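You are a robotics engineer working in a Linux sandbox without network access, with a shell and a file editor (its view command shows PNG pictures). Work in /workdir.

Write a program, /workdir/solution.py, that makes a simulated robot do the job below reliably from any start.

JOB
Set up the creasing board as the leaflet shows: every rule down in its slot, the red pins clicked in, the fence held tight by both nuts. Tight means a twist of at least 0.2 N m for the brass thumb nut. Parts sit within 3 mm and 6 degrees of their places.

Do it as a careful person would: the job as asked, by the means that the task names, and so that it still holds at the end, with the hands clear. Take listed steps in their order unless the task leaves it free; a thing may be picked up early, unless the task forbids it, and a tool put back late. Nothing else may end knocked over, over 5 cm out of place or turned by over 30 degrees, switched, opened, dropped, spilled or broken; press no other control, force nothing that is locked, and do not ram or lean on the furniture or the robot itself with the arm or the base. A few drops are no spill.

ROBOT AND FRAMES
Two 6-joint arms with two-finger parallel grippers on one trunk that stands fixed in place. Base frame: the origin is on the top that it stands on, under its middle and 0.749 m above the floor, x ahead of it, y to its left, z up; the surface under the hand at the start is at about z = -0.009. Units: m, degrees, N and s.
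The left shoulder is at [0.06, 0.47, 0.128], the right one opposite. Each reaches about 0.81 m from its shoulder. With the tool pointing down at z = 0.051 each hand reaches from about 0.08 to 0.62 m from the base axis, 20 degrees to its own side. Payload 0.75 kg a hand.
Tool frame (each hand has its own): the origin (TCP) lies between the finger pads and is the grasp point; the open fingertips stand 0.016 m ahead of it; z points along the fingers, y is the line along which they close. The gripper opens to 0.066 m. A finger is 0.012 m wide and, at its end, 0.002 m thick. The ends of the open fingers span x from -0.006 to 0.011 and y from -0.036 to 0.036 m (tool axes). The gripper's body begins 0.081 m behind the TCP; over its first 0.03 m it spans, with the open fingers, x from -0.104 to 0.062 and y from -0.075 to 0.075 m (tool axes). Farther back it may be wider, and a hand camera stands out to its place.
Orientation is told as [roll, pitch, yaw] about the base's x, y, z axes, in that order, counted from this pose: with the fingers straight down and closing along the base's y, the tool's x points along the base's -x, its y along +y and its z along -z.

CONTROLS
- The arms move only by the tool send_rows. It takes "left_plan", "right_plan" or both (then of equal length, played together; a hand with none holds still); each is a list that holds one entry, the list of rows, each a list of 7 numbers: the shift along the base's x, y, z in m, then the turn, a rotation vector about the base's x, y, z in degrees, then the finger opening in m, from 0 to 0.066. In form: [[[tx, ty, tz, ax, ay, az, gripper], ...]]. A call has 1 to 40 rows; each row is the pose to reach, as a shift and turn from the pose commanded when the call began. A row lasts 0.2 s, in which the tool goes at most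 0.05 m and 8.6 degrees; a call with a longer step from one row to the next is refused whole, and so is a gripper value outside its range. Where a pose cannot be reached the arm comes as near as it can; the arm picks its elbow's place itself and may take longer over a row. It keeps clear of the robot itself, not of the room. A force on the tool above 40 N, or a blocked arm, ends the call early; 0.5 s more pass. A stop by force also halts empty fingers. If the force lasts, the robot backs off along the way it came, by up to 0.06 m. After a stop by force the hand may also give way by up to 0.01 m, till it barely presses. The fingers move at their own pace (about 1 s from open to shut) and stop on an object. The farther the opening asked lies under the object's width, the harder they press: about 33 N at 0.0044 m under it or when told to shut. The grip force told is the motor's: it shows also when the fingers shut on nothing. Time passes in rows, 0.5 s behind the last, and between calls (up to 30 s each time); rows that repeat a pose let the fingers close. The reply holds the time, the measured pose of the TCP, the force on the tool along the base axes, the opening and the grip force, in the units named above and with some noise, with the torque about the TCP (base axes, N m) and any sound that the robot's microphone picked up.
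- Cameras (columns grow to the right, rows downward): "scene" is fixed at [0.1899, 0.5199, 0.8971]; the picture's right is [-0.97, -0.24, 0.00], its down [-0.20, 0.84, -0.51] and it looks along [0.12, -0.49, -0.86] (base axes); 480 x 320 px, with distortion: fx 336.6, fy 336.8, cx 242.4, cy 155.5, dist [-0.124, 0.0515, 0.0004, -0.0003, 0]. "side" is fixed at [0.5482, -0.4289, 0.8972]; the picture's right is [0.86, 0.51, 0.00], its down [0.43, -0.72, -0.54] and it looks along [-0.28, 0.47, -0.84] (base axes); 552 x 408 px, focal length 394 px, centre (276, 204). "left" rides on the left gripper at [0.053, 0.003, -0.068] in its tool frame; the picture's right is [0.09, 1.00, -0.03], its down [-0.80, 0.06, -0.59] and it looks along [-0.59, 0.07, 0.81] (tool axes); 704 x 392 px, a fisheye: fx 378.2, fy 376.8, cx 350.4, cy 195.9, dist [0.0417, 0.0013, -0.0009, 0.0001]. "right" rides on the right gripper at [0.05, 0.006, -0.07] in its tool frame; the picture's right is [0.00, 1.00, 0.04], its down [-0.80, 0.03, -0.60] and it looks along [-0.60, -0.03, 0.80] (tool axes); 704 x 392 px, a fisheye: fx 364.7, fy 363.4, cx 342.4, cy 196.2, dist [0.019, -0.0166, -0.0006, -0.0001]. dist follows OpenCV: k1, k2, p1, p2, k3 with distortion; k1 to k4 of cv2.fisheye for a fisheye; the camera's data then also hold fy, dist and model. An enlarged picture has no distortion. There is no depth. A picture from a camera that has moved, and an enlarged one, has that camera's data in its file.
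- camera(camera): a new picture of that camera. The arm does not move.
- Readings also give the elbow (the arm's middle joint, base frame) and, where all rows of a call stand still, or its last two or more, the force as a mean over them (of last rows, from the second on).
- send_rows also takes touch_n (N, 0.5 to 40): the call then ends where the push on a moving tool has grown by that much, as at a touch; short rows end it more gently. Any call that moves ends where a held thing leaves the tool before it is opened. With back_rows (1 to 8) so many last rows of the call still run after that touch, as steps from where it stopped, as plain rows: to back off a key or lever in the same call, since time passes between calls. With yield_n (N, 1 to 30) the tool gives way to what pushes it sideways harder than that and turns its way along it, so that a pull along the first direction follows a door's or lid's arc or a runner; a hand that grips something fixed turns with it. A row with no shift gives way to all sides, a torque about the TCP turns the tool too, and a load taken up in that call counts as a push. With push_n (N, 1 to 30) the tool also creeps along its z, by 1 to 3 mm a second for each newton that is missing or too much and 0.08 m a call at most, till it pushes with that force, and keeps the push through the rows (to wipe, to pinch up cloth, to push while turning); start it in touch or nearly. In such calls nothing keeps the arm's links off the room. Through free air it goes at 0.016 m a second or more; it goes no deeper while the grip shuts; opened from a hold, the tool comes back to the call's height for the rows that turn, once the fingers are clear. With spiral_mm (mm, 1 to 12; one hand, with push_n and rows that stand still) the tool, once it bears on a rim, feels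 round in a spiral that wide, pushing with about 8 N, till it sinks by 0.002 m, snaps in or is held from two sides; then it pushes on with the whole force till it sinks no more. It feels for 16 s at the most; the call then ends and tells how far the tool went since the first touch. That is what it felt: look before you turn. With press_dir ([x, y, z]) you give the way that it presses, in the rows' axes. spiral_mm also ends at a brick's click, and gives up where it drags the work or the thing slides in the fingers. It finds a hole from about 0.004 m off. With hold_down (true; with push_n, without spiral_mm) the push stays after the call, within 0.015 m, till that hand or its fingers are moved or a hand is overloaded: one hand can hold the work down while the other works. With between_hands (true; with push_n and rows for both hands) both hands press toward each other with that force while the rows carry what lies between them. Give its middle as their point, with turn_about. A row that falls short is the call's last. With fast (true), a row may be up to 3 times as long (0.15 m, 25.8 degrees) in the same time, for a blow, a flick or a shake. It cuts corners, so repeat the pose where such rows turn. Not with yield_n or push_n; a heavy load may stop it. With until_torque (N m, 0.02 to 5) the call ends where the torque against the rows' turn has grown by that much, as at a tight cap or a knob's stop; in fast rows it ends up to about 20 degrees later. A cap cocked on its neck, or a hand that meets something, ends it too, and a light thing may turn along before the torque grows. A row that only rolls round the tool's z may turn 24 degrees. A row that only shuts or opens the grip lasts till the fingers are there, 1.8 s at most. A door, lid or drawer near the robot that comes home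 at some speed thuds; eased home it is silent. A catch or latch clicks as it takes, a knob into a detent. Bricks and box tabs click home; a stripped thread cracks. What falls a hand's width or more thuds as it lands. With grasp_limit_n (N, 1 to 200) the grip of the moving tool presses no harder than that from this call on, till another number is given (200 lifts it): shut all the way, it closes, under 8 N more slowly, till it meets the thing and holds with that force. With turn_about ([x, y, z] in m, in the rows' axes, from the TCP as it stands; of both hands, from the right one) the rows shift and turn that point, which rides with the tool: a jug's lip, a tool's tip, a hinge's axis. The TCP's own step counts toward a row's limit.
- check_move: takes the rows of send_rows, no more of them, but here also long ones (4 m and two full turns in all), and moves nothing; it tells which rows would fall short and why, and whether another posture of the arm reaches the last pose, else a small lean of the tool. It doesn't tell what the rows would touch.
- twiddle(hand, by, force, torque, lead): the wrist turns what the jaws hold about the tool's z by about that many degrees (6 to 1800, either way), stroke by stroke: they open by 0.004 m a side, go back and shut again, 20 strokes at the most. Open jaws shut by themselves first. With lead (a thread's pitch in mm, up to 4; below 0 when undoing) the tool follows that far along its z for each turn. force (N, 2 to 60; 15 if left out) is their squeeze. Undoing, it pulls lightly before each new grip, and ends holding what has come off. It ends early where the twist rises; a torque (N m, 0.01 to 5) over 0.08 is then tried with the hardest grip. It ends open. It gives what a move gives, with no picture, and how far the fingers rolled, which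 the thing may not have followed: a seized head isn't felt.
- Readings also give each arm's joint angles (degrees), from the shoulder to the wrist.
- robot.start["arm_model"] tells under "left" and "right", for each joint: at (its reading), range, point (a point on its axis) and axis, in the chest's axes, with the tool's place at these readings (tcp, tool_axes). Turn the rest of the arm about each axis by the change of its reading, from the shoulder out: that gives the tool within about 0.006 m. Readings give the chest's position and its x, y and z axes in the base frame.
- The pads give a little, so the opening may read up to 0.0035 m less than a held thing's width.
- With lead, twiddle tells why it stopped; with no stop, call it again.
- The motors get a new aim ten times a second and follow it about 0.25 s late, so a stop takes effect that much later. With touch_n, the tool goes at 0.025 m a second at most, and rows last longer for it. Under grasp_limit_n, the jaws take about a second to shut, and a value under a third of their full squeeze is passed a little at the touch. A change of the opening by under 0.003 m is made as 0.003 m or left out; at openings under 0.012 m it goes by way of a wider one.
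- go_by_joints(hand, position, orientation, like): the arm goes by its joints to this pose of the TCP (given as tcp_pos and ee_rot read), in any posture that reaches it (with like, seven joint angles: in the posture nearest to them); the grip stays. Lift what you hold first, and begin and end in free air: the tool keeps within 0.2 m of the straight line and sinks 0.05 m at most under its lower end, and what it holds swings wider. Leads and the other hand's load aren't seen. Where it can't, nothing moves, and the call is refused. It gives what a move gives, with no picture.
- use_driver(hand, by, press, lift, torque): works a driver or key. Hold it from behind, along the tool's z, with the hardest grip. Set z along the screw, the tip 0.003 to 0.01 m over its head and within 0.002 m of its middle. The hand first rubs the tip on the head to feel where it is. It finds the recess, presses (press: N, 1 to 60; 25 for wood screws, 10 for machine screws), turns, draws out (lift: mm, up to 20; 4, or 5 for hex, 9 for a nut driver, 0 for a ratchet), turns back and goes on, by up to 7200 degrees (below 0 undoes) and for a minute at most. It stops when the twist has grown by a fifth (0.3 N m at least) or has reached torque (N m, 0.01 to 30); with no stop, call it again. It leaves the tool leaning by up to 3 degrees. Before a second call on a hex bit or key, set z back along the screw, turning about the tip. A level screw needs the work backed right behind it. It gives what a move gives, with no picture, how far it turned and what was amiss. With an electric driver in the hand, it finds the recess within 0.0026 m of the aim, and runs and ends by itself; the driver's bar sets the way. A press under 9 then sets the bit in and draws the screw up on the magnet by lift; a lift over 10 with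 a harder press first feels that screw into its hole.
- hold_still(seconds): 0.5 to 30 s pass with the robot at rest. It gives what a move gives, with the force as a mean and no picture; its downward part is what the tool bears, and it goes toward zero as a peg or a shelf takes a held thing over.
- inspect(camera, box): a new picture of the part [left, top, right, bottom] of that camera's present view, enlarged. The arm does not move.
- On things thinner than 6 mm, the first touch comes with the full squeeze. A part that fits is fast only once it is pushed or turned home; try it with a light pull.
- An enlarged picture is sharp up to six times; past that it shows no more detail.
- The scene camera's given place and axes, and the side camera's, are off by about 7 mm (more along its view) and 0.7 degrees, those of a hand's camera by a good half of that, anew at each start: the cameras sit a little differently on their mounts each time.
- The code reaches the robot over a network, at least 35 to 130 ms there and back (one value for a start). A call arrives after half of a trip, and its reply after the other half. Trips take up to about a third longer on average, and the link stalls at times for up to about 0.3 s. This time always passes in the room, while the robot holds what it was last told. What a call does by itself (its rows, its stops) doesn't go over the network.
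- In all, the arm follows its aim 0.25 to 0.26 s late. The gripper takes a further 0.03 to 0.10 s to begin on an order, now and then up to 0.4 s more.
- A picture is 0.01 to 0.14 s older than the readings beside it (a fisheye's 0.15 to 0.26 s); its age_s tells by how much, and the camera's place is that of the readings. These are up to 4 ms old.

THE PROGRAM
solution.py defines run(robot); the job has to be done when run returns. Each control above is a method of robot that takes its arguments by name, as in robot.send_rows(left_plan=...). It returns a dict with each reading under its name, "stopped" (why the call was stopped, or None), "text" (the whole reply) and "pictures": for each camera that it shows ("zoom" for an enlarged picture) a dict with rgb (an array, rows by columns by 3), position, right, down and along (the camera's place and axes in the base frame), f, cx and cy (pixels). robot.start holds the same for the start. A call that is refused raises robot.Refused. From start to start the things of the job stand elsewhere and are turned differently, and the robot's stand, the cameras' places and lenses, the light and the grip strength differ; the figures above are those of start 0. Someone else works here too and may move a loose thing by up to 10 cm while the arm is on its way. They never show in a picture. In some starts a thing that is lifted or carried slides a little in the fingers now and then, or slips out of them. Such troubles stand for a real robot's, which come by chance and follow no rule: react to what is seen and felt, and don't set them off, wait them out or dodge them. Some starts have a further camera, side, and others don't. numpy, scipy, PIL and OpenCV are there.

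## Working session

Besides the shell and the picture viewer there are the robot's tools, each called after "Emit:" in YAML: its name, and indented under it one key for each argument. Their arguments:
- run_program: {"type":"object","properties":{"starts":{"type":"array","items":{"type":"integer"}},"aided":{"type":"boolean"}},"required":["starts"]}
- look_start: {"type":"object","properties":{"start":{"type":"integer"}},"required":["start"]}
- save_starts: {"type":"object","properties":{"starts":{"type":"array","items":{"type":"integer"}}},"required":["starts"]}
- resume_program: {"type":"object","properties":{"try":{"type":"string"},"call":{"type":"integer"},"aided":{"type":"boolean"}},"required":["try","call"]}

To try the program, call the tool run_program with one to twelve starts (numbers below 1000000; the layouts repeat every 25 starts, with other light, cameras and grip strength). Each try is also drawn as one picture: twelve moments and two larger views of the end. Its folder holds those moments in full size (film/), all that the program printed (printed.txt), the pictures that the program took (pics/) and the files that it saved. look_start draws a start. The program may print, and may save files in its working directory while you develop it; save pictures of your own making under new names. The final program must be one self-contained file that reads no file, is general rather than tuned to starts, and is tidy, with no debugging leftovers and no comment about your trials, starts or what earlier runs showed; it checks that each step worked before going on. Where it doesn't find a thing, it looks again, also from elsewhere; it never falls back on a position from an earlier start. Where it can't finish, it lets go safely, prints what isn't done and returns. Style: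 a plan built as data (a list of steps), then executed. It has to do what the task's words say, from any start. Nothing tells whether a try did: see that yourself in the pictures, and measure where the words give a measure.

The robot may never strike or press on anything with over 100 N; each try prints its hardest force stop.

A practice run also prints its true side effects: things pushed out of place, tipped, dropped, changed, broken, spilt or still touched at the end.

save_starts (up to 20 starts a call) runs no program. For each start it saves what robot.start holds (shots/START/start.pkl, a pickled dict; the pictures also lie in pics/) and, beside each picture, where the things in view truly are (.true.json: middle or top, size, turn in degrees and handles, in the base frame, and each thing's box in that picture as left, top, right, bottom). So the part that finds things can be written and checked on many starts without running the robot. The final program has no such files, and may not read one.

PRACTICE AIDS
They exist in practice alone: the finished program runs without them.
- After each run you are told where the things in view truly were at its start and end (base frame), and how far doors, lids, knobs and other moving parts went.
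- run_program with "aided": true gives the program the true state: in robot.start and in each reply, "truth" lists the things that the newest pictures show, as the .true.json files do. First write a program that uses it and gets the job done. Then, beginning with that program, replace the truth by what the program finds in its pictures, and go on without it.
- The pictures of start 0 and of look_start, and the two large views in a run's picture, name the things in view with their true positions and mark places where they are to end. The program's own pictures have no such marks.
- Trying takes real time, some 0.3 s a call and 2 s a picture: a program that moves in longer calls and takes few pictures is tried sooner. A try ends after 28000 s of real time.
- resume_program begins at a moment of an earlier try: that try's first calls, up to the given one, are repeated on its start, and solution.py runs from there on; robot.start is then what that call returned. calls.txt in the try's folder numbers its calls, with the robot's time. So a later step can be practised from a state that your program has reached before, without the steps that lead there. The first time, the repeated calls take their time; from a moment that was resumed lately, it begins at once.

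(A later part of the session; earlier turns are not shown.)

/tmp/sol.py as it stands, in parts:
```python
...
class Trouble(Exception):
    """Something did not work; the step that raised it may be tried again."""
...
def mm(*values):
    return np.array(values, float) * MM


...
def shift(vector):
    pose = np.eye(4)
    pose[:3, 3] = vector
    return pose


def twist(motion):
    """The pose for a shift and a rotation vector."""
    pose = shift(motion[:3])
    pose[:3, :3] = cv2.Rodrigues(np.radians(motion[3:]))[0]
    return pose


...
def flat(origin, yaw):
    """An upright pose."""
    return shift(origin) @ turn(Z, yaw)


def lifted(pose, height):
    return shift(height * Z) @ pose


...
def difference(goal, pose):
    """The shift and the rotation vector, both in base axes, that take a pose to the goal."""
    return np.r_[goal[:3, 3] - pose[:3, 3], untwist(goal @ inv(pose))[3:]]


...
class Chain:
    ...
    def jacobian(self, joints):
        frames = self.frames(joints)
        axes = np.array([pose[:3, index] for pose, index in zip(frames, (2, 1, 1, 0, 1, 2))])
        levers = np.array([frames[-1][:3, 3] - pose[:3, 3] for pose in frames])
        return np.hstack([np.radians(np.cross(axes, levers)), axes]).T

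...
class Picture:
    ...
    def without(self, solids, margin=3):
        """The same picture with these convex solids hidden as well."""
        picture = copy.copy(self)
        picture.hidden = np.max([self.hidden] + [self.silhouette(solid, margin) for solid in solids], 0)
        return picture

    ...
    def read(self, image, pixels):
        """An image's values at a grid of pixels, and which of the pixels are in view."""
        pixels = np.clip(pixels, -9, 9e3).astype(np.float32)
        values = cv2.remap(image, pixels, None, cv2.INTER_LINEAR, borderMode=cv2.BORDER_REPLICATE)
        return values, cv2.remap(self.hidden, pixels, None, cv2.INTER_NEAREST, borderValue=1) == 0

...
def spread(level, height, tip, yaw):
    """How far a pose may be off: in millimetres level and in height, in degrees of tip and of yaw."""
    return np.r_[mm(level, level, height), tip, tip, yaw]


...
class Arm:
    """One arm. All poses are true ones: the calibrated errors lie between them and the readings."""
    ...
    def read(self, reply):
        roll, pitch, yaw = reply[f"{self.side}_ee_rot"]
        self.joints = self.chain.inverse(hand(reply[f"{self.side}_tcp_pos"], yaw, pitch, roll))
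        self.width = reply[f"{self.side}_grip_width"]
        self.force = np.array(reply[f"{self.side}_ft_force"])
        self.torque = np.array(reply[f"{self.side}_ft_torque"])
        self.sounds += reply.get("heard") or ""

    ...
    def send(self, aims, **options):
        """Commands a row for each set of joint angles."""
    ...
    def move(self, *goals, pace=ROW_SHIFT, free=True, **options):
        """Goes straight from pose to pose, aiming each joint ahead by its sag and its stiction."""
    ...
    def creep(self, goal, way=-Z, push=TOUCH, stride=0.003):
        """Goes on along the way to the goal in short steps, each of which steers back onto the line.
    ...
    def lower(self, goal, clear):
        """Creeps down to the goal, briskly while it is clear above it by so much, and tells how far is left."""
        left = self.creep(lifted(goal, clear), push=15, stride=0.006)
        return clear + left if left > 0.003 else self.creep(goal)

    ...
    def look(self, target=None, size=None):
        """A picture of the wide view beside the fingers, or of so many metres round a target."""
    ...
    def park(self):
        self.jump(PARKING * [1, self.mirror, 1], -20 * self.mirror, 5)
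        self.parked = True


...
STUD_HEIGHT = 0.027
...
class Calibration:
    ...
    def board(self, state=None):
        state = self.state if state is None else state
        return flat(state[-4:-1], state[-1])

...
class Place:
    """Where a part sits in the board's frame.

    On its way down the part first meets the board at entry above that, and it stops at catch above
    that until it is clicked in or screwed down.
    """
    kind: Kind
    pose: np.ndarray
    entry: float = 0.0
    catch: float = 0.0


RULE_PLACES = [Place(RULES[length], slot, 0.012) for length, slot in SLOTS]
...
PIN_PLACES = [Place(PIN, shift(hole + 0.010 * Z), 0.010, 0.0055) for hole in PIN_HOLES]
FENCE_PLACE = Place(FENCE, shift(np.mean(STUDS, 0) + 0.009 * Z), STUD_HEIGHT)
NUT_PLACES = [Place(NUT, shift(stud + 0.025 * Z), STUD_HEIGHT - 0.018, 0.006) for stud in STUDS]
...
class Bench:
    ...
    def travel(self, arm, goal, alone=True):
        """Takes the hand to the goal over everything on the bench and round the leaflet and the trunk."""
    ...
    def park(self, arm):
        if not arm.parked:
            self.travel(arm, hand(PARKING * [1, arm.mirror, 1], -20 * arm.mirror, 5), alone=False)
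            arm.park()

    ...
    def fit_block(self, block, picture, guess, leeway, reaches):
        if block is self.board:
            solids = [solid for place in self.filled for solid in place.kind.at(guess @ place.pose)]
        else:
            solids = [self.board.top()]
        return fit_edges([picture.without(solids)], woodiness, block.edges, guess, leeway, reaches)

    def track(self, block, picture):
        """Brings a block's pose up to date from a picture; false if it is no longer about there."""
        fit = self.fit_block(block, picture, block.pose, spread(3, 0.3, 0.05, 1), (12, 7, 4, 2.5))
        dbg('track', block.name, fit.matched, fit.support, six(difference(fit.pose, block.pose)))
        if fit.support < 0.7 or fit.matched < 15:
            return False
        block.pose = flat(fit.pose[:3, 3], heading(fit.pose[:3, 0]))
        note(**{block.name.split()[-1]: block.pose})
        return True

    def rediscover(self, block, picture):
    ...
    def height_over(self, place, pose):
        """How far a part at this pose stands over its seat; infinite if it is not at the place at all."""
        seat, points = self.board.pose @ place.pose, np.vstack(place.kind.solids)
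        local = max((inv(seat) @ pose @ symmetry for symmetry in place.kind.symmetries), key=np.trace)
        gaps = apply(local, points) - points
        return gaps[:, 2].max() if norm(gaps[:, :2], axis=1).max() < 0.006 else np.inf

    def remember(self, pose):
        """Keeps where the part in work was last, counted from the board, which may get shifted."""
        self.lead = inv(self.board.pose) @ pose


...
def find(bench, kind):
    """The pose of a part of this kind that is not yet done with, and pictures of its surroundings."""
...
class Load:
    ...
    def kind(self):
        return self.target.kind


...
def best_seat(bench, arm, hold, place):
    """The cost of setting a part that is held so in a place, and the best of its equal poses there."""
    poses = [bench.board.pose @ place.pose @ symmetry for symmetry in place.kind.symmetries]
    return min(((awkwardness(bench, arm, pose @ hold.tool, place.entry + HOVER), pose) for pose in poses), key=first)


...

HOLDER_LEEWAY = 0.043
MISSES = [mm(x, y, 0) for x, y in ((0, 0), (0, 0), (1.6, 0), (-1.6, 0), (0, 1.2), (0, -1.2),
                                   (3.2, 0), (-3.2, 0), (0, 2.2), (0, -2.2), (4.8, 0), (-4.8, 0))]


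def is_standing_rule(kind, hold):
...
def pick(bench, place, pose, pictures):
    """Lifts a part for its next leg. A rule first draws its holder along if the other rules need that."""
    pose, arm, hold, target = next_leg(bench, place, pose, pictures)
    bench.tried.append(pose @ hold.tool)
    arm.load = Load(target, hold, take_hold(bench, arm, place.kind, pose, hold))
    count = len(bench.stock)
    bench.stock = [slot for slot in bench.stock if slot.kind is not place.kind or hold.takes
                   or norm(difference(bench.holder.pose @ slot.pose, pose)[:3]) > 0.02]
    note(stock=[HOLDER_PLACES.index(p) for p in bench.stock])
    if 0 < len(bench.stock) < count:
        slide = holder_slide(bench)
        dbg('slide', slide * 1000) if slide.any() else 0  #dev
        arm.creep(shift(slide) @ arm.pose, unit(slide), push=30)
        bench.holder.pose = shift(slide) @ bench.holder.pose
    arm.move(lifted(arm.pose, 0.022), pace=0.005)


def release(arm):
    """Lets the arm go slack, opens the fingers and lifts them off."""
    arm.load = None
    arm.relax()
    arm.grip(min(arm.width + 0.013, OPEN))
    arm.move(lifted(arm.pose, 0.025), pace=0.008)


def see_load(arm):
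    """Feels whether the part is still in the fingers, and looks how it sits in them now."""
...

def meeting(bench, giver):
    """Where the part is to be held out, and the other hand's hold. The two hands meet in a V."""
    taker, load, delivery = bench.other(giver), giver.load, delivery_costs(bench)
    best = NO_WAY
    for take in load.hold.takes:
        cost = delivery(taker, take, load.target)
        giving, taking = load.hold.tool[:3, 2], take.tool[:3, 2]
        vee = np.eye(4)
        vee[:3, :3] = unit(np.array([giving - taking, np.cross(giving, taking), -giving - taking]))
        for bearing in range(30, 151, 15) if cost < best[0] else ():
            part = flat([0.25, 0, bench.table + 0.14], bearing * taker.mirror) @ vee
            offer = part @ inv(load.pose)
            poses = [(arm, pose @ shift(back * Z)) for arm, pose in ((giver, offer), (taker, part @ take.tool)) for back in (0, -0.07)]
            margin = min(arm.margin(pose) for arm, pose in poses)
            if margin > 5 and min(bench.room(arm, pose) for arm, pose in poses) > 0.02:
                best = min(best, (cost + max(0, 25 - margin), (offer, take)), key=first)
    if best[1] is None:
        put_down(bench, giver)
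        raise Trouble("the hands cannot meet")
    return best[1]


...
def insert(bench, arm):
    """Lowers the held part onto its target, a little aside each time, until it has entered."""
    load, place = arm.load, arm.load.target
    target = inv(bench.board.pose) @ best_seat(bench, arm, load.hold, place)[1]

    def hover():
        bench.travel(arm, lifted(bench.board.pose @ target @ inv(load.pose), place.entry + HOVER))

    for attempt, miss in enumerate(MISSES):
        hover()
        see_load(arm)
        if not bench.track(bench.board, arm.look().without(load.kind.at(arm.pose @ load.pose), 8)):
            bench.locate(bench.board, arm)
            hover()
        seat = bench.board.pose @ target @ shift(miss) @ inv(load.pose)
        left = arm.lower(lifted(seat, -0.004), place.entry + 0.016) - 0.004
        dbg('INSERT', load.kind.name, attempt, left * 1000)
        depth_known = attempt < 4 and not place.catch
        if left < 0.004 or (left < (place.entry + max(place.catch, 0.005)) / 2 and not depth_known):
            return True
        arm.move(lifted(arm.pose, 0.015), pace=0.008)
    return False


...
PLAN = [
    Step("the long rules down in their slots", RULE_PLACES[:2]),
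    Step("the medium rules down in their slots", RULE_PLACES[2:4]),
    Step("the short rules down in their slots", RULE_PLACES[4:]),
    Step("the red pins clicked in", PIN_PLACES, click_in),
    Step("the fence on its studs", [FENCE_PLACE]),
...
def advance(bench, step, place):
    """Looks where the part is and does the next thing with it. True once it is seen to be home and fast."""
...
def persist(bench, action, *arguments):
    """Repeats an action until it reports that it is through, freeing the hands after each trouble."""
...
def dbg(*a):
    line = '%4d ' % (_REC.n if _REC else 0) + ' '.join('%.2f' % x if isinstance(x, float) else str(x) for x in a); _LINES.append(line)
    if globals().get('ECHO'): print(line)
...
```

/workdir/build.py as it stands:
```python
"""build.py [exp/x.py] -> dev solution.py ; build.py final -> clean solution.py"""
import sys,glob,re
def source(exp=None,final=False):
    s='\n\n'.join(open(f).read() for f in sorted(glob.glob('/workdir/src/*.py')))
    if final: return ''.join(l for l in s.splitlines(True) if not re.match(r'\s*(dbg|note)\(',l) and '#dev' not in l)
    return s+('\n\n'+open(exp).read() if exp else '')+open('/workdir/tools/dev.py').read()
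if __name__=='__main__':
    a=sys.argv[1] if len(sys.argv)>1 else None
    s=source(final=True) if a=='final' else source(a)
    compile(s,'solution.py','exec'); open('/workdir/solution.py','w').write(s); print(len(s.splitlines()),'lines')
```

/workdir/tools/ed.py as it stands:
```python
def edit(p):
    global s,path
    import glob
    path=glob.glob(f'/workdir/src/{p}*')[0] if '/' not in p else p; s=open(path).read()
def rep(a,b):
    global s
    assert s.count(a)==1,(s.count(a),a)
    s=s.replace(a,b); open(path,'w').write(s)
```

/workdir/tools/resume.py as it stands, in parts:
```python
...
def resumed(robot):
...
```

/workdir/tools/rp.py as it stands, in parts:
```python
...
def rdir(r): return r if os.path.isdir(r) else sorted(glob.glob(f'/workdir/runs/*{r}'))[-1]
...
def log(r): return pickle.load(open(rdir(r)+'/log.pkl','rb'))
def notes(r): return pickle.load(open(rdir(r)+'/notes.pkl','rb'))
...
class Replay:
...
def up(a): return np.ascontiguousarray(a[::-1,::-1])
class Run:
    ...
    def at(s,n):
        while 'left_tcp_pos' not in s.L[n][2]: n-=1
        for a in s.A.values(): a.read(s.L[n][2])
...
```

```bash
cd /workdir && cat > exp/wig.py <<'E'
def scrub(arm,radius):
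    J=inv(arm.chain.jacobian(arm.joints)); n=36; base=arm.aim
    aims=[base+J@np.r_[radius*np.sin(np.pi*t)*np.array([np.cos(8*np.pi*t),np.sin(8*np.pi*t)]),0,0,0,0.8*np.sin(14*np.pi*t)] for t in np.arange(1,n+1)/n]
    for i in range(0,n,3):
        arm.send(aims[i:i+3]); dbg('   s',six(difference(arm.pose,G)),arm.force)
def experiment(robot):
    global G
    bench=resumed(robot); arm=bench.arms[0]; G=goal=lifted(arm.pose,-0.0215); rng=np.random.default_rng(0)
    for k in range(12):
        g=shift(np.r_[rng.uniform(-1.3,1.3,2)*MM*(k>0),0])@goal
        lefts=[arm.creep(g)*1000]
        while lefts[-1]>8 and len(lefts)<5:
            if k<6: scrub(arm,0.004)
            else:
                r=robot.send_rows(left_plan=[[[0,0,0,0,0,0,0.0]]*3],push_n=9,spiral_mm=4); arm.read(r); dbg(r['text'][:500],six(difference(arm.pose,G)))
                arm.aim=arm.joints
            lefts.append(arm.creep(g)*1000)
        print(k,np.round(lefts,1))
        arm.move(lifted(arm.pose,0.040-lefts[-1]/1000),pace=0.004)
        if k>=6:
            r=robot.hold_still(seconds=0.5); arm.read(r); aim=arm.joints
            arm.read(robot.go_by_joints(hand='left',position=r['left_tcp_pos'],orientation=r['left_ee_rot'],like=r['left_joint angles'])); arm.aim,arm.sag=aim,SAG
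            arm.move(lifted(goal,0.05))
E
python3 tools/resume.py exp/wig.py 028_start13 702
```

```text
ok 2002
```

Emit:
resume_program:
  try: "028_start13"
  call: 702
  aided: true

```text
start 13: the program ran to its end; ended at 1296 s after 350 calls; force stops 1, the hardest at 40 N; side effects: crease fence is still touched; picture: runs/031_start13/film.png
truly, at the start (base frame, m): creasing board middle [0.259, 0.124, 0.014], turned 99.0 degrees; long creasing rule middle [0.388, 0.46, 0.011], turned 105.0 degrees; long creasing rule middle [0.355, 0.451, 0.011], turned 105.0 degrees; medium creasing rule middle [0.315, 0.471, 0.011], turned 105.0 degrees; medium creasing rule middle [0.298, 0.404, 0.011], turned 105.0 degrees; short creasing rule middle [0.338, 0.384, 0.011], turned 105.0 degrees; short creasing rule middle [0.274, 0.491, 0.011], turned 105.0 degrees; short creasing rule middle [0.246, 0.463, 0.011], turned 105.0 degrees; short creasing rule middle [0.267, 0.385, 0.011], turned 105.0 degrees; blue fence bar middle [0.331, -0.048, 0.001], turned 15.0 degrees; red side pin middle [0.434, -0.127, -0.001], turned 19.0 degrees; brass thumb nut middle [0.294, -0.129, -0.001], turned -151.0 degrees; red side pin middle [0.458, -0.042, -0.001], turned 111.0 degrees; brass thumb nut middle [0.226, -0.262, -0.001], turned -27.0 degrees; pin holder middle [0.455, -0.193, 0.001], turned -30.0 degrees; slotted rule holder middle [0.322, 0.442, 0.0], turned -75.0 degrees
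truly, at the end (base frame, m): creasing board middle [0.257, 0.125, 0.02], turned 98.0 degrees; long creasing rule middle [0.326, 0.134, 0.012], turned 98.0 degrees; long creasing rule middle [0.227, 0.121, 0.018], turned 98.0 degrees; medium creasing rule middle [0.266, 0.202, 0.015], turned -172.0 degrees; medium creasing rule middle [0.287, 0.053, 0.015], turned -172.0 degrees; short creasing rule middle [0.339, 0.212, 0.011], turned -172.0 degrees; short creasing rule middle [0.36, 0.064, 0.011], turned -172.0 degrees; short creasing rule middle [0.213, 0.043, 0.019], turned -172.0 degrees; short creasing rule middle [0.192, 0.191, 0.019], turned -171.0 degrees; blue fence bar middle [0.157, 0.111, 0.044], turned 98.0 degrees; red side pin middle [0.253, 0.008, 0.022], turned -157.0 degrees; brass thumb nut middle [0.294, -0.129, -0.001], turned -151.0 degrees; red side pin middle [0.332, 0.02, 0.018], turned 116.0 degrees; brass thumb nut middle [0.226, -0.262, -0.001], turned -27.0 degrees; green coconut cake middle [0.27, -0.427, 0.016], turned 95.0 degrees; green coconut cake middle [0.249, -0.357, 0.016], turned 102.0 degrees
0 [21.5 21.2 20.7 19.9 18.2]
1 [2.]
2 [27.3 13.7 12.4 12.  11.6]
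3 [13.7 12.7 12.1 11.3 10.2]
4 [13.5 13.3 13.  12.4 11.6]
5 [14.1 13.9 13.5 13.  11.2]
on.py", line 1960, in experiment
    arm.move(lifted(arm.pose,0.040-lefts[-1]/1000),pace=0.004)
    ~~~~~~~~^^^^^^^^^^^^^^^^^^^^^^^^^^^^^^^^^^^^^^^^^^^^^^^^^^
  File "solution.py", line 510, in move
    self.send(aims + aims[-1:], **options)
    ~~~~~~~~~^^^^^^^^^^^^^^^^^^^^^^^^^^^^^
  File "solution.py", line 481, in send
    raise Stopped(f"the {self.side} arm: {reply['stopped'] or 'out of reach'}")
<run_path>.Stopped: the left arm: stopped in row 10 (left hand): the force on the tool passed its limit at 40 N (the readings are from after the stop); the commanded pose is now the measured one
```

```bash
cd /workdir && grep -n -v "   s " runs/031_start13/dbg.txt | cut -c1-420 | tail -n 22 | cut -c1-600; sed -n '2,14p;72,84p' runs/031_start13/dbg.txt
```

```text
213: 277    creep 2 [  3.52   2.07 -11.65   0.61   0.06   0.28] owed 3.00 [-10.5  10.8  20.6]
214: 297    creep 20 [  4.33   0.29 -14.08   0.03  -0.24   1.14] owed 4.59 [-10.4   0.8  13. ]
227: 310    creep 2 [  4.17   0.3  -13.85   0.33  -0.19   0.76] owed 3.00 [-12.1   5.4  14.3]
240: 323    creep 2 [  3.75   0.89 -13.47   0.04  -0.23   0.65] owed 3.00 [-13.6   8.2  23. ]
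253: 336    creep 2 [  3.61   1.1  -13.04   0.54  -0.15   0.47] owed 3.00 [-16.   13.1  23.4]
266: 349    creep 2 [  3.53   2.03 -11.24   0.52  -0.06   0.47] owed 3.00 [-16.7   8.6  23.6]
267: 350    STOP stopped in row 10 (left hand): the force on the tool passed its limit at 40 N (the readings are from after the stop); the commanded pose is now the measured one
268: 350 Traceback (most recent call last):
269:  File "solution.py", line 1996, in run
270:    try: _run(_REC)
271:         ~~~~^^^^^^
272:  File "solution.py", line 1960, in experiment
273:    arm.move(lifted(arm.pose,0.040-lefts[-1]/1000),pace=0.004)
274:    ~~~~~~~~^^^^^^^^^^^^^^^^^^^^^^^^^^^^^^^^^^^^^^^^^^^^^^^^^^
275:  File "solution.py", line 510, in move
276:    self.send(aims + aims[-1:], **options)
277:    ~~~~~~~~~^^^^^^^^^^^^^^^^^^^^^^^^^^^^^
278:  File "solution.py", line 481, in send
279:    raise Stopped(f"the {self.side} arm: {reply['stopped'] or 'out of reach'}")
280:<run_path>.Stopped: the left arm: stopped in row 10 (left hand): the force on the tool passed its limit at 40 N (the readings are from after the stop); the commanded pose is now the measured one
281:
282: 350 cpu 1.28
   2    s [-0.04  0.08 21.48 -0.48 -0.18 -0.02] [-1.2  6.6 16.2]
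   3    s [-0.04  0.08 21.48 -0.48 -0.18 -0.02] [-1.8 11.6 12.3]
   4    s [ 0.07  0.09 21.38 -0.3  -0.05 -0.01] [-2.9  7.7 15.3]
   5    s [-0.06  0.15 21.38 -0.74 -0.43 -0.02] [ 2.7 -6.7 13.2]
   6    s [-0.05  0.15 21.28 -0.64 -0.41 -0.02] [-3.1 14.3 15.8]
   7    s [ 0.05  0.09 21.27 -0.39 -0.06 -0.02] [-2.2  3.7 13.4]
   8    s [ 0.01  0.07 21.25 -0.87 -0.24 -0.13] [ 2.6 -7.3 13.2]
   9    s [-0.07  0.06 21.17 -0.76 -0.33 -0.13] [-3.4 13.9 16. ]
  10    s [ 0.06  0.06 21.19 -0.46 -0.28 -0.12] [-3.6  8.7 15.2]
  11    s [-0.04 -0.04 21.19 -0.46 -0.28 -0.12] [ 0.2 -0.3 15.2]
  12    s [-0.04 -0.04 21.19 -0.46 -0.28 -0.12] [-3.4 13.7 15.1]
  13    s [-0.04 -0.04 21.19 -0.46 -0.28 -0.12] [-2.3  6.8 14.9]
  14    creep 2 [ -0.06   0.04 -21.19   0.46   0.28   0.12] owed 3.00 [-2.2  8.1 20.4]
 104    s [-0.04 -0.9  12.62 -0.8  -0.1   0.02] [ 1.3 -9.2  7. ]
 105    s [ 0.05 -0.98 12.47 -0.01  0.03 -0.05] [-3.   6.4 10.9]
 106    s [ 0.05 -0.95 12.47  0.16  0.27 -0.05] [-2.3 -4.9  9.2]
 107    s [-0.02 -0.88 12.43 -0.51  0.06 -0.17] [  3.  -14.9   6.1]
 108    s [ 0.01 -0.89 12.45 -0.3  -0.01 -0.06] [-1.9  2.5  6.7]
 109    s [ 0.02 -0.87 12.45 -0.22  0.1  -0.06] [-1.7 -3.6  9.4]
 110    s [ 0.02 -0.87 12.45 -0.22  0.1  -0.06] [  1.9 -11.4   8.8]
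 111    s [ 0.01 -0.89 12.45 -0.3  -0.01 -0.06] [-0.8 -1.8  9.7]
 112    s [ 0.01 -0.89 12.45 -0.3  -0.01 -0.06] [ 0.  -2.5  8.4]
 113    creep 2 [  0.81   1.96 -12.45   0.4    0.03   0.07] owed 2.99 [ 0.7 -8.7 12.8]
 114    s [ 0.   -0.89 12.35 -0.4  -0.03 -0.07] [-1.4 -0.9  9.9]
 115    s [ 0.01 -0.89 12.35 -0.3  -0.01 -0.06] [-2.8  5.2 10.8]
 116    s [ 0.02 -0.89 12.36 -0.21 -0.    0.04] [-3.1 -2.8 15.3]
```

```bash
cd /workdir && cat > exp/wig.py <<'E'
def experiment(robot):
    bench=resumed(robot); arm=bench.arms[0]; rng=np.random.default_rng(0); place=FENCE_PLACE; lefts=[17.5]
    for k in range(8):
        release(arm); bench.lead=place.pose; bench.tried.clear()
        pose,pictures=find(bench,FENCE); print(lefts,'->',round(bench.height_over(place,pose)*1000,1))
        if k==7: break
        pick(bench,place,pose,pictures); load=arm.load; lefts=[]
        target=inv(bench.board.pose)@best_seat(bench,arm,load.hold,place)[1]
        for _ in range(8):
            miss=np.r_[rng.uniform(-1,1,2)*[2.5,1]*MM,0]
            bench.travel(arm,lifted(bench.board.pose@target@inv(load.pose),place.entry+HOVER)); see_load(arm)
            bench.track(bench.board,arm.look().without(load.kind.at(arm.pose@load.pose),8))
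            seat=bench.board.pose@shift(miss)@target@inv(load.pose)
            left=arm.lower(lifted(seat,-0.004),place.entry+0.016)-0.004; lefts.append((*(miss[:2]*1000).round(1).tolist(),round(left*1000)))
            if left<0.02: break
            arm.move(lifted(arm.pose,0.015),pace=0.008)
E
python3 tools/resume.py exp/wig.py 028_start13 702
```

```text
ok 1995
```

Emit:
resume_program:
  try: "028_start13"
  call: 702
  aided: true

```text
start 13: the program ran to its end; ended at 1189 s after 275 calls; force stops 1, the hardest at 40 N; side effects: crease fence is still touched; picture: runs/032_start13/film.png
truly, at the start (base frame, m): creasing board middle [0.259, 0.124, 0.014], turned 99.0 degrees; long creasing rule middle [0.388, 0.46, 0.011], turned 105.0 degrees; long creasing rule middle [0.355, 0.451, 0.011], turned 105.0 degrees; medium creasing rule middle [0.315, 0.471, 0.011], turned 105.0 degrees; medium creasing rule middle [0.298, 0.404, 0.011], turned 105.0 degrees; short creasing rule middle [0.338, 0.384, 0.011], turned 105.0 degrees; short creasing rule middle [0.274, 0.491, 0.011], turned 105.0 degrees; short creasing rule middle [0.246, 0.463, 0.011], turned 105.0 degrees; short creasing rule middle [0.267, 0.385, 0.011], turned 105.0 degrees; blue fence bar middle [0.331, -0.048, 0.001], turned 15.0 degrees; red side pin middle [0.434, -0.127, -0.001], turned 19.0 degrees; brass thumb nut middle [0.294, -0.129, -0.001], turned -151.0 degrees; red side pin middle [0.458, -0.042, -0.001], turned 111.0 degrees; brass thumb nut middle [0.226, -0.262, -0.001], turned -27.0 degrees; pin holder middle [0.455, -0.193, 0.001], turned -30.0 degrees; slotted rule holder middle [0.322, 0.442, 0.0], turned -75.0 degrees
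truly, at the end (base frame, m): creasing board middle [0.258, 0.128, 0.02], turned 97.0 degrees; long creasing rule middle [0.327, 0.136, 0.012], turned 97.0 degrees; long creasing rule middle [0.228, 0.125, 0.017], turned 97.0 degrees; medium creasing rule middle [0.268, 0.205, 0.015], turned -173.0 degrees; medium creasing rule middle [0.287, 0.056, 0.015], turned -173.0 degrees; short creasing rule middle [0.341, 0.214, 0.011], turned -173.0 degrees; short creasing rule middle [0.36, 0.065, 0.011], turned -173.0 degrees; short creasing rule middle [0.213, 0.047, 0.019], turned -173.0 degrees; short creasing rule middle [0.194, 0.196, 0.019], turned -173.0 degrees; blue fence bar middle [0.157, 0.115, 0.043], turned 97.0 degrees; red side pin middle [0.252, 0.012, 0.022], turned -159.0 degrees; brass thumb nut middle [0.294, -0.129, -0.001], turned -151.0 degrees; red side pin middle [0.331, 0.022, 0.018], turned 115.0 degrees; brass thumb nut middle [0.226, -0.262, -0.001], turned -27.0 degrees; green coconut cake middle [0.27, -0.427, 0.016], turned 95.0 degrees; green coconut cake middle [0.249, -0.357, 0.016], turned 102.0 degrees
[17.5] -> 18.0
[(0.7, -0.5, -1)] -> 0.1
[(-2.3, -1.0, 27), (1.6, 0.8, 18)] -> 18.0
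[(0.5, 0.5, 18)] -> 0.0
[(0.2, 0.9, 0)] -> 0.1
[(1.6, -1.0, 27), (1.8, -0.9, 13)] -> 21.0
^^^^^^^^^^^^^^^^^^^^^^^^^^^^^^^^^^^^^^^^^^^^^^^^^^^^^^^^^^^^^^^^^^
  File "solution.py", line 1190, in travel
    arm.move(*way, goal)
    ~~~~~~~~^^^^^^^^^^^^
  File "solution.py", line 510, in move
    self.send(aims + aims[-1:], **options)
    ~~~~~~~~~^^^^^^^^^^^^^^^^^^^^^^^^^^^^^
  File "solution.py", line 481, in send
    raise Stopped(f"the {self.side} arm: {reply['stopped'] or 'out of reach'}")
<run_path>.Stopped: the left arm: stopped in row 3 (left hand): the force on the tool passed its limit at 40 N (the readings are from after the stop); the commanded pose is now the measured one
```

```bash
cd /workdir/tools && tail -n 32 ../runs/032_start13/dbg.txt | head -14 | cut -c1-150; python3 - <<'E'
from rp import *
np.set_printoptions(suppress=True,precision=2,linewidth=200)
def show(r,ns,side='left'):
  L=log(r)
  for n in ns:
    x=L[n][2]
    if 'left_tcp_pos' in x: print(r,n,np.array(x[side+'_tcp_pos'])*1000,x[side+'_ee_rot'],x[side+'_ft_force'],x[side+'_ft_torque'],x[side+'_grip_width'],len(L[n][1].get(side+'_plan',[[]])[0]))
cl=[int(l.split()[0]) for l in open('../runs/032_start13/dbg.txt') if ' close ' in l]
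for c in cl[-3:]: show('032_start13',range(c,c+3))
show('028_start6',range(649,654)); print(np.array(log('028_start6')[651][1]['left_plan'][0])[:5]); print(np.array(log('032_start13')[275][1]['left_plan'][0])[:5])
for n in notes('032_start13'):
    if 'trail' in n and 245<n['n']<256: print(n['n']); print(n['trail'][-9:])
E
```

```text
 222    creep 7 [ 0.43 -0.56 -0.19 -0.16 -0.22 -0.08] owed 1.26 [0.1 0.4 1.3]
 227    creep 6 [  0.55  -0.73 -30.65   0.03  -0.13  -0.09] owed 2.90 [-1.4  2.7  9.3]
 230 load 23.50 57 0.78 [-1.43 -0.08  0.19 -0.23 -0.3  -0.03]
 231 track board 14 1.00 [-0.04  0.26 -0.    0.   -0.    0.  ]
 238    creep 8 [ 0.17 -0.37  0.74 -0.09 -0.03  0.04] owed 0.16 [ 0.5 -2.6  2. ]
 249    creep 12 [ -0.16   0.98 -16.66   0.41   0.06   0.01] owed 4.43 [-2.   0.4 14.3]
 255 track board 68 0.84 [-0.06  0.45  0.25 -0.01 -0.    0.05]
 259 stereo fence [1.63 1.25 1.53 0.93] 0.75 [161.05 109.96  31.52] tilt 4.95
 259 leg 18.89 left 0 place
 261 hover 72 0.80 [-0.02 -0.12  0.05 -0.02  0.    0.01]
 265    creep 5 [ 0.25  0.04  0.21 -0.09 -0.09  0.08] owed 0.00 [-0.2 -1.3  3.7]
 272    creep 8 [ 0.13 -0.5   1.17  0.02 -0.04 -0.19] owed 0.00 [ 1.1 -2.5  3.6]
 273 close 23.50 [-0.12  0.1  -2.3  -0.06  0.21  0.17]
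 275    STOP stopped in row 3 (left hand): the force on the tool passed its limit at 40 N (the readings are from after the stop); the commanded pose i
032_start13 166 [155.8 104.8  30.1] [-1.7, -0.9, -79.0] [-0.5, -1.3, 5.3] [0.08, -0.11, -0.01] 0.0235 2
032_start13 167 [155.6 104.4  47.7] [-1.6, -0.7, -79.5] [-0.1, 0.0, -9.4] [-0.19, -0.08, 0.01] 0.0235 6
032_start13 168 [155.3 105.4  89.8] [-1.8, -0.6, -79.5] [2.4, -8.4, -6.0] [-0.18, -0.09, 0.01] 0.0235 5
032_start13 212 [155.7 106.1  29.5] [-1.7, -1.2, -78.8] [-0.1, -0.4, 5.6] [0.06, -0.12, -0.07] 0.0235 2
032_start13 213 [156.  104.8  48.2] [-1.7, -0.7, -78.9] [0.2, -0.1, -9.1] [-0.22, 0.05, 0.06] 0.0235 6
032_start13 214 [155.7 107.2  90.7] [-1.5, -1.1, -79.1] [1.4, -6.7, -4.5] [-0.09, -0.08, -0.02] 0.0235 5
032_start13 273 [156.1 104.2  39.7] [-1.8, 3.7, -79.0] [0.9, -2.3, 1.3] [0.17, 0.08, 0.01] 0.0235 2
032_start13 274 [156.3 104.7  47.3] [-2.0, 5.1, -79.0] [1.4, -3.8, -25.1] [-0.52, -0.03, 0.02] 0.0235 6
032_start13 275 [153.9 110.   53. ] [-2.7, 8.3, -80.4] [-0.7, -0.5, -10.7] [-0.01, -0.13, -0.06] 0.0235 5
028_start6 649 [334.8 -71.4  20.8] [2.2, 7.1, 176.8] [8.4, -17.8, 4.3] [0.36, 0.28, 0.01] 0.0236 2
028_start6 650 [334.3 -71.5  41. ] [1.9, 6.8, 176.4] [2.2, -4.1, -0.2] [0.09, 0.11, -0.01] 0.0236 6
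028_start6 651 [327.1 -56.7  36.6] [-2.0, 4.5, 175.8] [-7.3, 17.3, -1.3] [0.17, 0.16, 0.02] 0.0236 40
028_start6 652 [328.2 -59.1  32.9] [-1.5, 4.8, 175.6] [4.6, -6.6, -0.6] [0.19, 0.21, 0.02] 0.0236 2
028_start6 653 [275.5 386.6 289.5] [-0.3, 3.8, -22.6] [1.7, -0.7, -6.6] [-0.03, -0.29, 0.02] 0.0236 34
[[-0.    0.01  0.03  0.65  0.25 -0.07  0.  ]
 [-0.01  0.02  0.07 -0.14 -0.2  -0.22  0.  ]
 [-0.    0.02  0.06 -0.31  0.73  5.43  0.  ]
 [ 0.    0.02  0.05 -0.59  1.45 10.67  0.  ]
 [ 0.    0.02  0.05 -1.28  2.   15.91  0.  ]]
[[-0.    0.    0.02 -0.02  0.08 -0.15  0.  ]
 [-0.    0.    0.04 -0.05  0.15 -0.32  0.  ]
 [-0.    0.01  0.04 -5.39 -0.99 -0.27  0.  ]
 [-0.    0.01  0.03 -4.82 -0.84 -0.25  0.  ]
 [-0.    0.01  0.03 -4.82 -0.84 -0.25  0.  ]]
249
[[  0.12  -0.9  -34.12   0.01  -0.04   0.1    0.2   -1.4    2.8    0.35]
 [ -0.13  -0.07 -31.41   0.11  -0.03   0.11   0.5   -1.5    2.5    0.5 ]
 [  0.32   0.56 -27.71   0.02  -0.06   0.13   0.1   -2.4    2.     0.  ]
 [  0.17   0.09 -24.8    0.02  -0.07   0.15  -0.7   -2.     2.4    0.09]
 [  0.12   0.61 -21.69   0.03  -0.08   0.17  -0.2   -1.8    2.5    0.  ]
 [ -0.03   0.53 -20.36   0.32  -0.04   0.09   0.3   -1.1    5.7    1.67]
 [  0.2    0.79 -18.58   0.48   0.29  -0.    -0.5   -3.1    5.9    2.22]
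 [ -0.1    1.01 -16.7    0.27   0.35  -0.    -1.1    1.1    7.     2.45]
 [ -0.16   0.98 -16.66   0.41   0.06   0.01  -2.     0.4   14.3    4.43]]
```

```bash
cd /workdir/tools && sed -n '1,2p;700,704p' ../runs/032_start13/calls.txt | cut -c1-100; tail -n 2 ../runs/032_start13/calls.txt | cut -c1-100; python3 - <<'E'
from rp import *
np.set_printoptions(suppress=True,precision=1,linewidth=200)
for s in (21,10,15,6,1,13,2,14):
  r=f'028_start{s}'; L=log(r); out=[]
  lines=open(rdir(r)+'/dbg.txt').read().splitlines()
  for i,l in enumerate(lines):
    w=l.split()
    if (w[1]=='close' and not any(x in lines[i+1] for x in('stroke','wring','turn','slide'))) or (w[1]=='INSERT'):
      n=int(w[0]); k=L[n+1][1]; side='left' if 'left_plan' in k else 'right'
      if L[n+1][0]!='send_rows': continue
      rows=np.array(k[side+'_plan'][0])
      if len(rows)>2: out.append((n,w[1]=='close',(L[n+1][2][side+'_tcp_pos'][2]-L[n][2][side+'_tcp_pos'][2])*1000,L[n+1][2][side+'_ft_force'][2]))
  o=np.array(out)
  for c in (1,0):
    m=o[o[:,1]==c]; print(s,c,len(m),'rise',np.percentile(m[:,2],[0,50,100]),'fz',np.percentile(m[:,3],[0,50,100]))
E
```

```text
1 2.2 s go_by_joints
2 3.5 s go_by_joints
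700 918.5 s send_rows
701 919.3 s send_rows
702 920.1 s send_rows
703 921.0 s send_rows
704 922.2 s send_rows
976 1188.2 s send_rows
977 1189.3 s send_rows
21 1 12 rise [15.6 22.2 24.1] fz [-9.  -6.5 -4.2]
21 0 4 rise [ 8.7 12.4 15.7] fz [-6.8 -6.3 -5.7]
10 1 12 rise [15.1 22.  23.7] fz [-9.4 -7.2 -5.9]
10 0 5 rise [ 9.8 13.  14.4] fz [-6.7 -6.4 -5.9]
15 1 14 rise [14.1 21.9 23.6] fz [-9.  -7.1 -5.8]
15 0 6 rise [ 9.7 13.8 15.8] fz [-7.2 -6.5 -6.1]
6 1 14 rise [17.3 21.9 24.6] fz [-7.  -6.2 -0.2]
6 0 2 rise [11.2 13.2 15.2] fz [-6.8 -5.9 -5.1]
1 1 17 rise [17.2 22.6 25.6] fz [-8.5 -6.5 -4.5]
1 0 8 rise [10.2 12.9 15.2] fz [-5.7 -5.5 -1.7]
13 1 13 rise [16.6 20.3 23.9] fz [-9.2 -6.7 -3.9]
13 0 16 rise [11.7 13.6 16.9] fz [-10.3  -9.4  -7.5]
2 1 15 rise [18.4 22.4 26. ] fz [-8.7 -7.2 -5.4]
2 0 18 rise [11.3 16.4 20.8] fz [-9.6 -6.4 -3.1]
14 1 11 rise [16.6 22.5 24.5] fz [-9.1 -6.9 -5.7]
14 0 3 rise [11.6 11.9 13.3] fz [-6.4 -6.  -5. ]
```

```bash
cd /workdir/tools && python3 - <<'E'
from ed import *
edit('70')
rep('''HOLDER_LEEWAY = 0.043
MISSES = [mm(x, y, 0) for x, y in ((0, 0), (0, 0), (1.6, 0), (-1.6, 0), (0, 1.2), (0, -1.2),
                                   (3.2, 0), (-3.2, 0), (0, 2.2), (0, -2.2), (4.8, 0), (-4.8, 0))]
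''','''HOLDER_LEEWAY = 0.043
WEDGED = 16.0
MISSES = [mm(x, y, 0) for x, y in ((0, 0), (0, 0), (1.6, 0), (-1.6, 0), (3.2, 0), (-3.2, 0),
                                   (0, 1.2), (0, -1.2), (0, 2.2), (0, -2.2), (4.8, 0), (-4.8, 0))]
''')
rep('''        bench.holder.pose = shift(slide) @ bench.holder.pose
    arm.move(lifted(arm.pose, 0.022), pace=0.005)
''','''        bench.holder.pose = shift(slide) @ bench.holder.pose
    draw_out(arm)
''')
rep('''def meeting(bench, giver):''','''def draw_out(arm):
    """Lifts the held part straight up. If it is wedged, it is tipped back past level and pulled again."""
    start = arm.pose
    for _ in range(3):
        arm.move(lifted(start, 0.022), pace=0.005, free=False)
        if -arm.force[2] < WEDGED:
            return
        dbg('WEDGED', arm.force)
        arm.move(start, pace=0.005, free=False)
        see_load(arm)
        _, _, axis, middle = (arm.pose @ arm.load.pose)[:3].T
        tip = shift(middle) @ twist(np.r_[0.002 * Z, np.degrees(np.cross(axis, Z) * axis[2])]) @ shift(-middle)
        start = tip @ arm.pose
        arm.move(tip @ start, pace=0.001, free=False)
    release(arm)
    raise Trouble("the part is wedged")


def meeting(bench, giver):''')
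rep('''shift(miss) @ inv(load.pose)''','''shift(place.play * miss) @ inv(load.pose)''')
rep('attempt < 4 and','attempt < 6 and')
rep('''        arm.move(lifted(arm.pose, 0.015), pace=0.008)
    return False''','''        draw_out(arm)
    return False''')
edit('60')
rep('''    that until it is clicked in or screwed down.
''','''    that until it is clicked in or screwed down. Play is the share of the usual room that it has.
''')
rep('''    catch: float = 0.0
''','''    catch: float = 0.0
    play: float = 1.0
''')
rep('0.009 * Z), STUD_HEIGHT)','0.009 * Z), STUD_HEIGHT, play=0.5)')
rep('''    def track(self, block, picture):
        """Brings a block's pose up to date from a picture; false if it is no longer about there."""
        fit = self.fit_block(block, picture, block.pose, spread(3, 0.3, 0.05, 1), (12, 7, 4, 2.5))
''','''    def track(self, block, picture):
        """Brings a block's pose up to date from a picture; false if it is no longer about there."""
        fit = self.fit_block(block, picture, block.pose, spread(3, 0.3, 0.05, 1), (12, 7, 4, 2.5))
        if block is self.holder and fit.support < 0.85 and self.rediscover(block, picture):
            return True
''')
E
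cd .. && cat > exp/wig.py <<'E'
def experiment(robot):
    bench=resumed(robot); bench.lead=FENCE_PLACE.pose
    print(persist(bench, advance, PLAN[4], FENCE_PLACE))
E
python3 - <<'E'
import re
s=open('tools/resume.py').read()
print(s.count("A={h:Arm(Replay(r),h)"))
E
python3 - <<'E'
import sys; sys.path.insert(0,'tools')
from rp import *
L=log('032_start13'); print([(n,L[n][0]) for n in range(249,260)])
E
```

```text
1
[(249, 'send_rows'), (250, 'send_rows'), (251, 'send_rows'), (252, 'send_rows'), (253, 'send_rows'), (254, 'send_rows'), (255, 'inspect'), (256, 'send_rows'), (257, 'inspect'), (258, 'send_rows'), (259, 'inspect')]
```

```bash
cd /workdir && cat > exp/wig.py <<'E'
def experiment(robot):
    bench=resumed(robot); bench.lead=FENCE_PLACE.pose; bench.arms[0].park()
    print(persist(bench, advance, PLAN[4], FENCE_PLACE))
E
python3 tools/resume.py exp/wig.py 028_start13 702
```

```text
ok 2004
```

Emit:
resume_program:
  try: "032_start13"
  call: 956
  aided: true

```text
start 13: the program ran to its end; ended at 1251 s after 80 calls; force stops 0; side effects: none; picture: runs/033_start13/film.png
truly, at the start (base frame, m): creasing board middle [0.259, 0.124, 0.014], turned 99.0 degrees; long creasing rule middle [0.388, 0.46, 0.011], turned 105.0 degrees; long creasing rule middle [0.355, 0.451, 0.011], turned 105.0 degrees; medium creasing rule middle [0.315, 0.471, 0.011], turned 105.0 degrees; medium creasing rule middle [0.298, 0.404, 0.011], turned 105.0 degrees; short creasing rule middle [0.338, 0.384, 0.011], turned 105.0 degrees; short creasing rule middle [0.274, 0.491, 0.011], turned 105.0 degrees; short creasing rule middle [0.246, 0.463, 0.011], turned 105.0 degrees; short creasing rule middle [0.267, 0.385, 0.011], turned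 105.0 degrees; blue fence bar middle [0.331, -0.048, 0.001], turned 15.0 degrees; red side pin middle [0.434, -0.127, -0.001], turned 19.0 degrees; brass thumb nut middle [0.294, -0.129, -0.001], turned -151.0 degrees; red side pin middle [0.458, -0.042, -0.001], turned 111.0 degrees; brass thumb nut middle [0.226, -0.262, -0.001], turned -27.0 degrees; pin holder middle [0.455, -0.193, 0.001], turned -30.0 degrees; slotted rule holder middle [0.322, 0.442, 0.0], turned -75.0 degrees
truly, at the end (base frame, m): creasing board middle [0.259, 0.125, 0.014], turned 99.0 degrees; long creasing rule middle [0.329, 0.135, 0.01], turned 99.0 degrees; long creasing rule middle [0.229, 0.121, 0.01], turned 99.0 degrees; medium creasing rule middle [0.268, 0.202, 0.01], turned -171.0 degrees; medium creasing rule middle [0.29, 0.054, 0.01], turned -171.0 degrees; short creasing rule middle [0.341, 0.213, 0.01], turned -171.0 degrees; short creasing rule middle [0.363, 0.065, 0.01], turned -171.0 degrees; short creasing rule middle [0.216, 0.042, 0.01], turned -171.0 degrees; short creasing rule middle [0.194, 0.191, 0.01], turned -171.0 degrees; blue fence bar middle [0.158, 0.109, 0.019], turned 99.0 degrees; red side pin middle [0.256, 0.008, 0.015], turned -157.0 degrees; brass thumb nut middle [0.294, -0.129, -0.001], turned -151.0 degrees; red side pin middle [0.336, 0.02, 0.015], turned 116.0 degrees; brass thumb nut middle [0.226, -0.262, -0.001], turned -27.0 degrees; green coconut cake middle [0.27, -0.427, 0.016], turned 95.0 degrees; green coconut cake middle [0.249, -0.357, 0.016], turned 102.0 degrees
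True
```

```bash
cd /workdir && d=$(ls -d runs/* | tail -1); echo $d; grep -v "creep\|track" $d/dbg.txt | cut -c1-150 | head -50
```

```text
runs/033_start13
   8 stereo fence [1.64 1.08 1.54 1.25] 0.76 [161.13 110.03  31.44] tilt 4.84
   8 height fence 20.84
   8 leg 18.84 left 0 place
  10 hover 72 0.80 [ 0.1  -0.08  0.   -0.01  0.    0.  ]
  20 close 23.50 [-0.29  0.44 -2.8  -0.12 -0.19  0.19]
  21 WEDGED [  0.7  -2.8 -24.1]
  23 load 23.50 65 0.88 [ 0.45 -0.16 -1.49 -0.09 -0.83  0.05]
  27 load 23.50 57 0.78 [-0.39 -0.05  0.27 -0.02 -0.26  0.03]
  44 INSERT fence 0 17.62
  47 load 23.50 55 0.74 [ 0.3  -0.12  0.14  0.03 -0.26  0.04]
  70 INSERT fence 1 0.04
  80 stereo fence [1.59 1.22 1.5  1.14] 0.72 [159.72 110.04  18.62] tilt 0.54
  80 height fence 0.08
  80 cpu 5.53
```

```bash
cd /workdir
cat > exp/nut.py <<'E'
def experiment(robot):
    bench=resumed(robot); bench.remember(flat([0.152,-0.364,0],0)); place=[p for p in NUT_PLACES if p not in bench.filled][0]
    def once(bench):
        advance(bench,PLAN[5],place); return True
    print(persist(bench, once))
E
python3 tools/resume.py exp/nut.py 028_start14 1264
```

```text
ok 2006
```

Emit:
resume_program:
  try: "028_start14"
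  call: 1264
  aided: true

```text
start 14: the program ran to its end; ended at 1767 s after 53 calls; force stops 0; side effects: none; picture: runs/034_start14/film.png
truly, at the start (base frame, m): 
truly, at the end (base frame, m): 
Setback: the right arm: out of reach
True
```

```bash
cd /workdir && d=$(ls -d runs/* | tail -1); echo $d; grep -v "creep\|track" $d/dbg.txt | cut -c1-200 | head -40
```

```text
runs/034_start14
   6 stereo thumb nut [1.71 1.42 0.77] 0.84 [ 152.59 -364.03    1.2 ] tilt 0.33
   6 height thumb nut inf
   6 leg 45.03 right 2 [ 40. -20.   7.]
   8 hover 75 0.83 [ 0.06 -0.16  0.22  0.02 -0.12  0.03]
  11    ! {'right hand out of reach, approached as far as the arm can': "row 1 (row 1: the arm would meet the robot's body; short by 0.003 m and 0.0 degrees)"}
  11 TROUBLE the right arm: out of reach
  25 stereo thumb nut [1.5  1.29 0.82] 0.62 [ 152.73 -364.19    1.4 ] tilt 0.61
  25 height thumb nut inf
  25 leg 45.57 right 2 [ 40. -20.   7.]
  27 hover 75 0.83 [ 0.15  0.31  0.15  0.07 -0.02  0.07]
  37 close 25.30 [ 0.11 -0.19 -0.06  0.09 -0.05 -0.07]
  40 load 25.30 57 0.93 [-0.32 -0.05  0.32 -0.07  0.26 -0.03]
  50 INSERT thumb nut 0 0.12
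  53 cpu 4.92
```

```bash
cd /workdir && python3 build.py
```

```text
1981 lines
```

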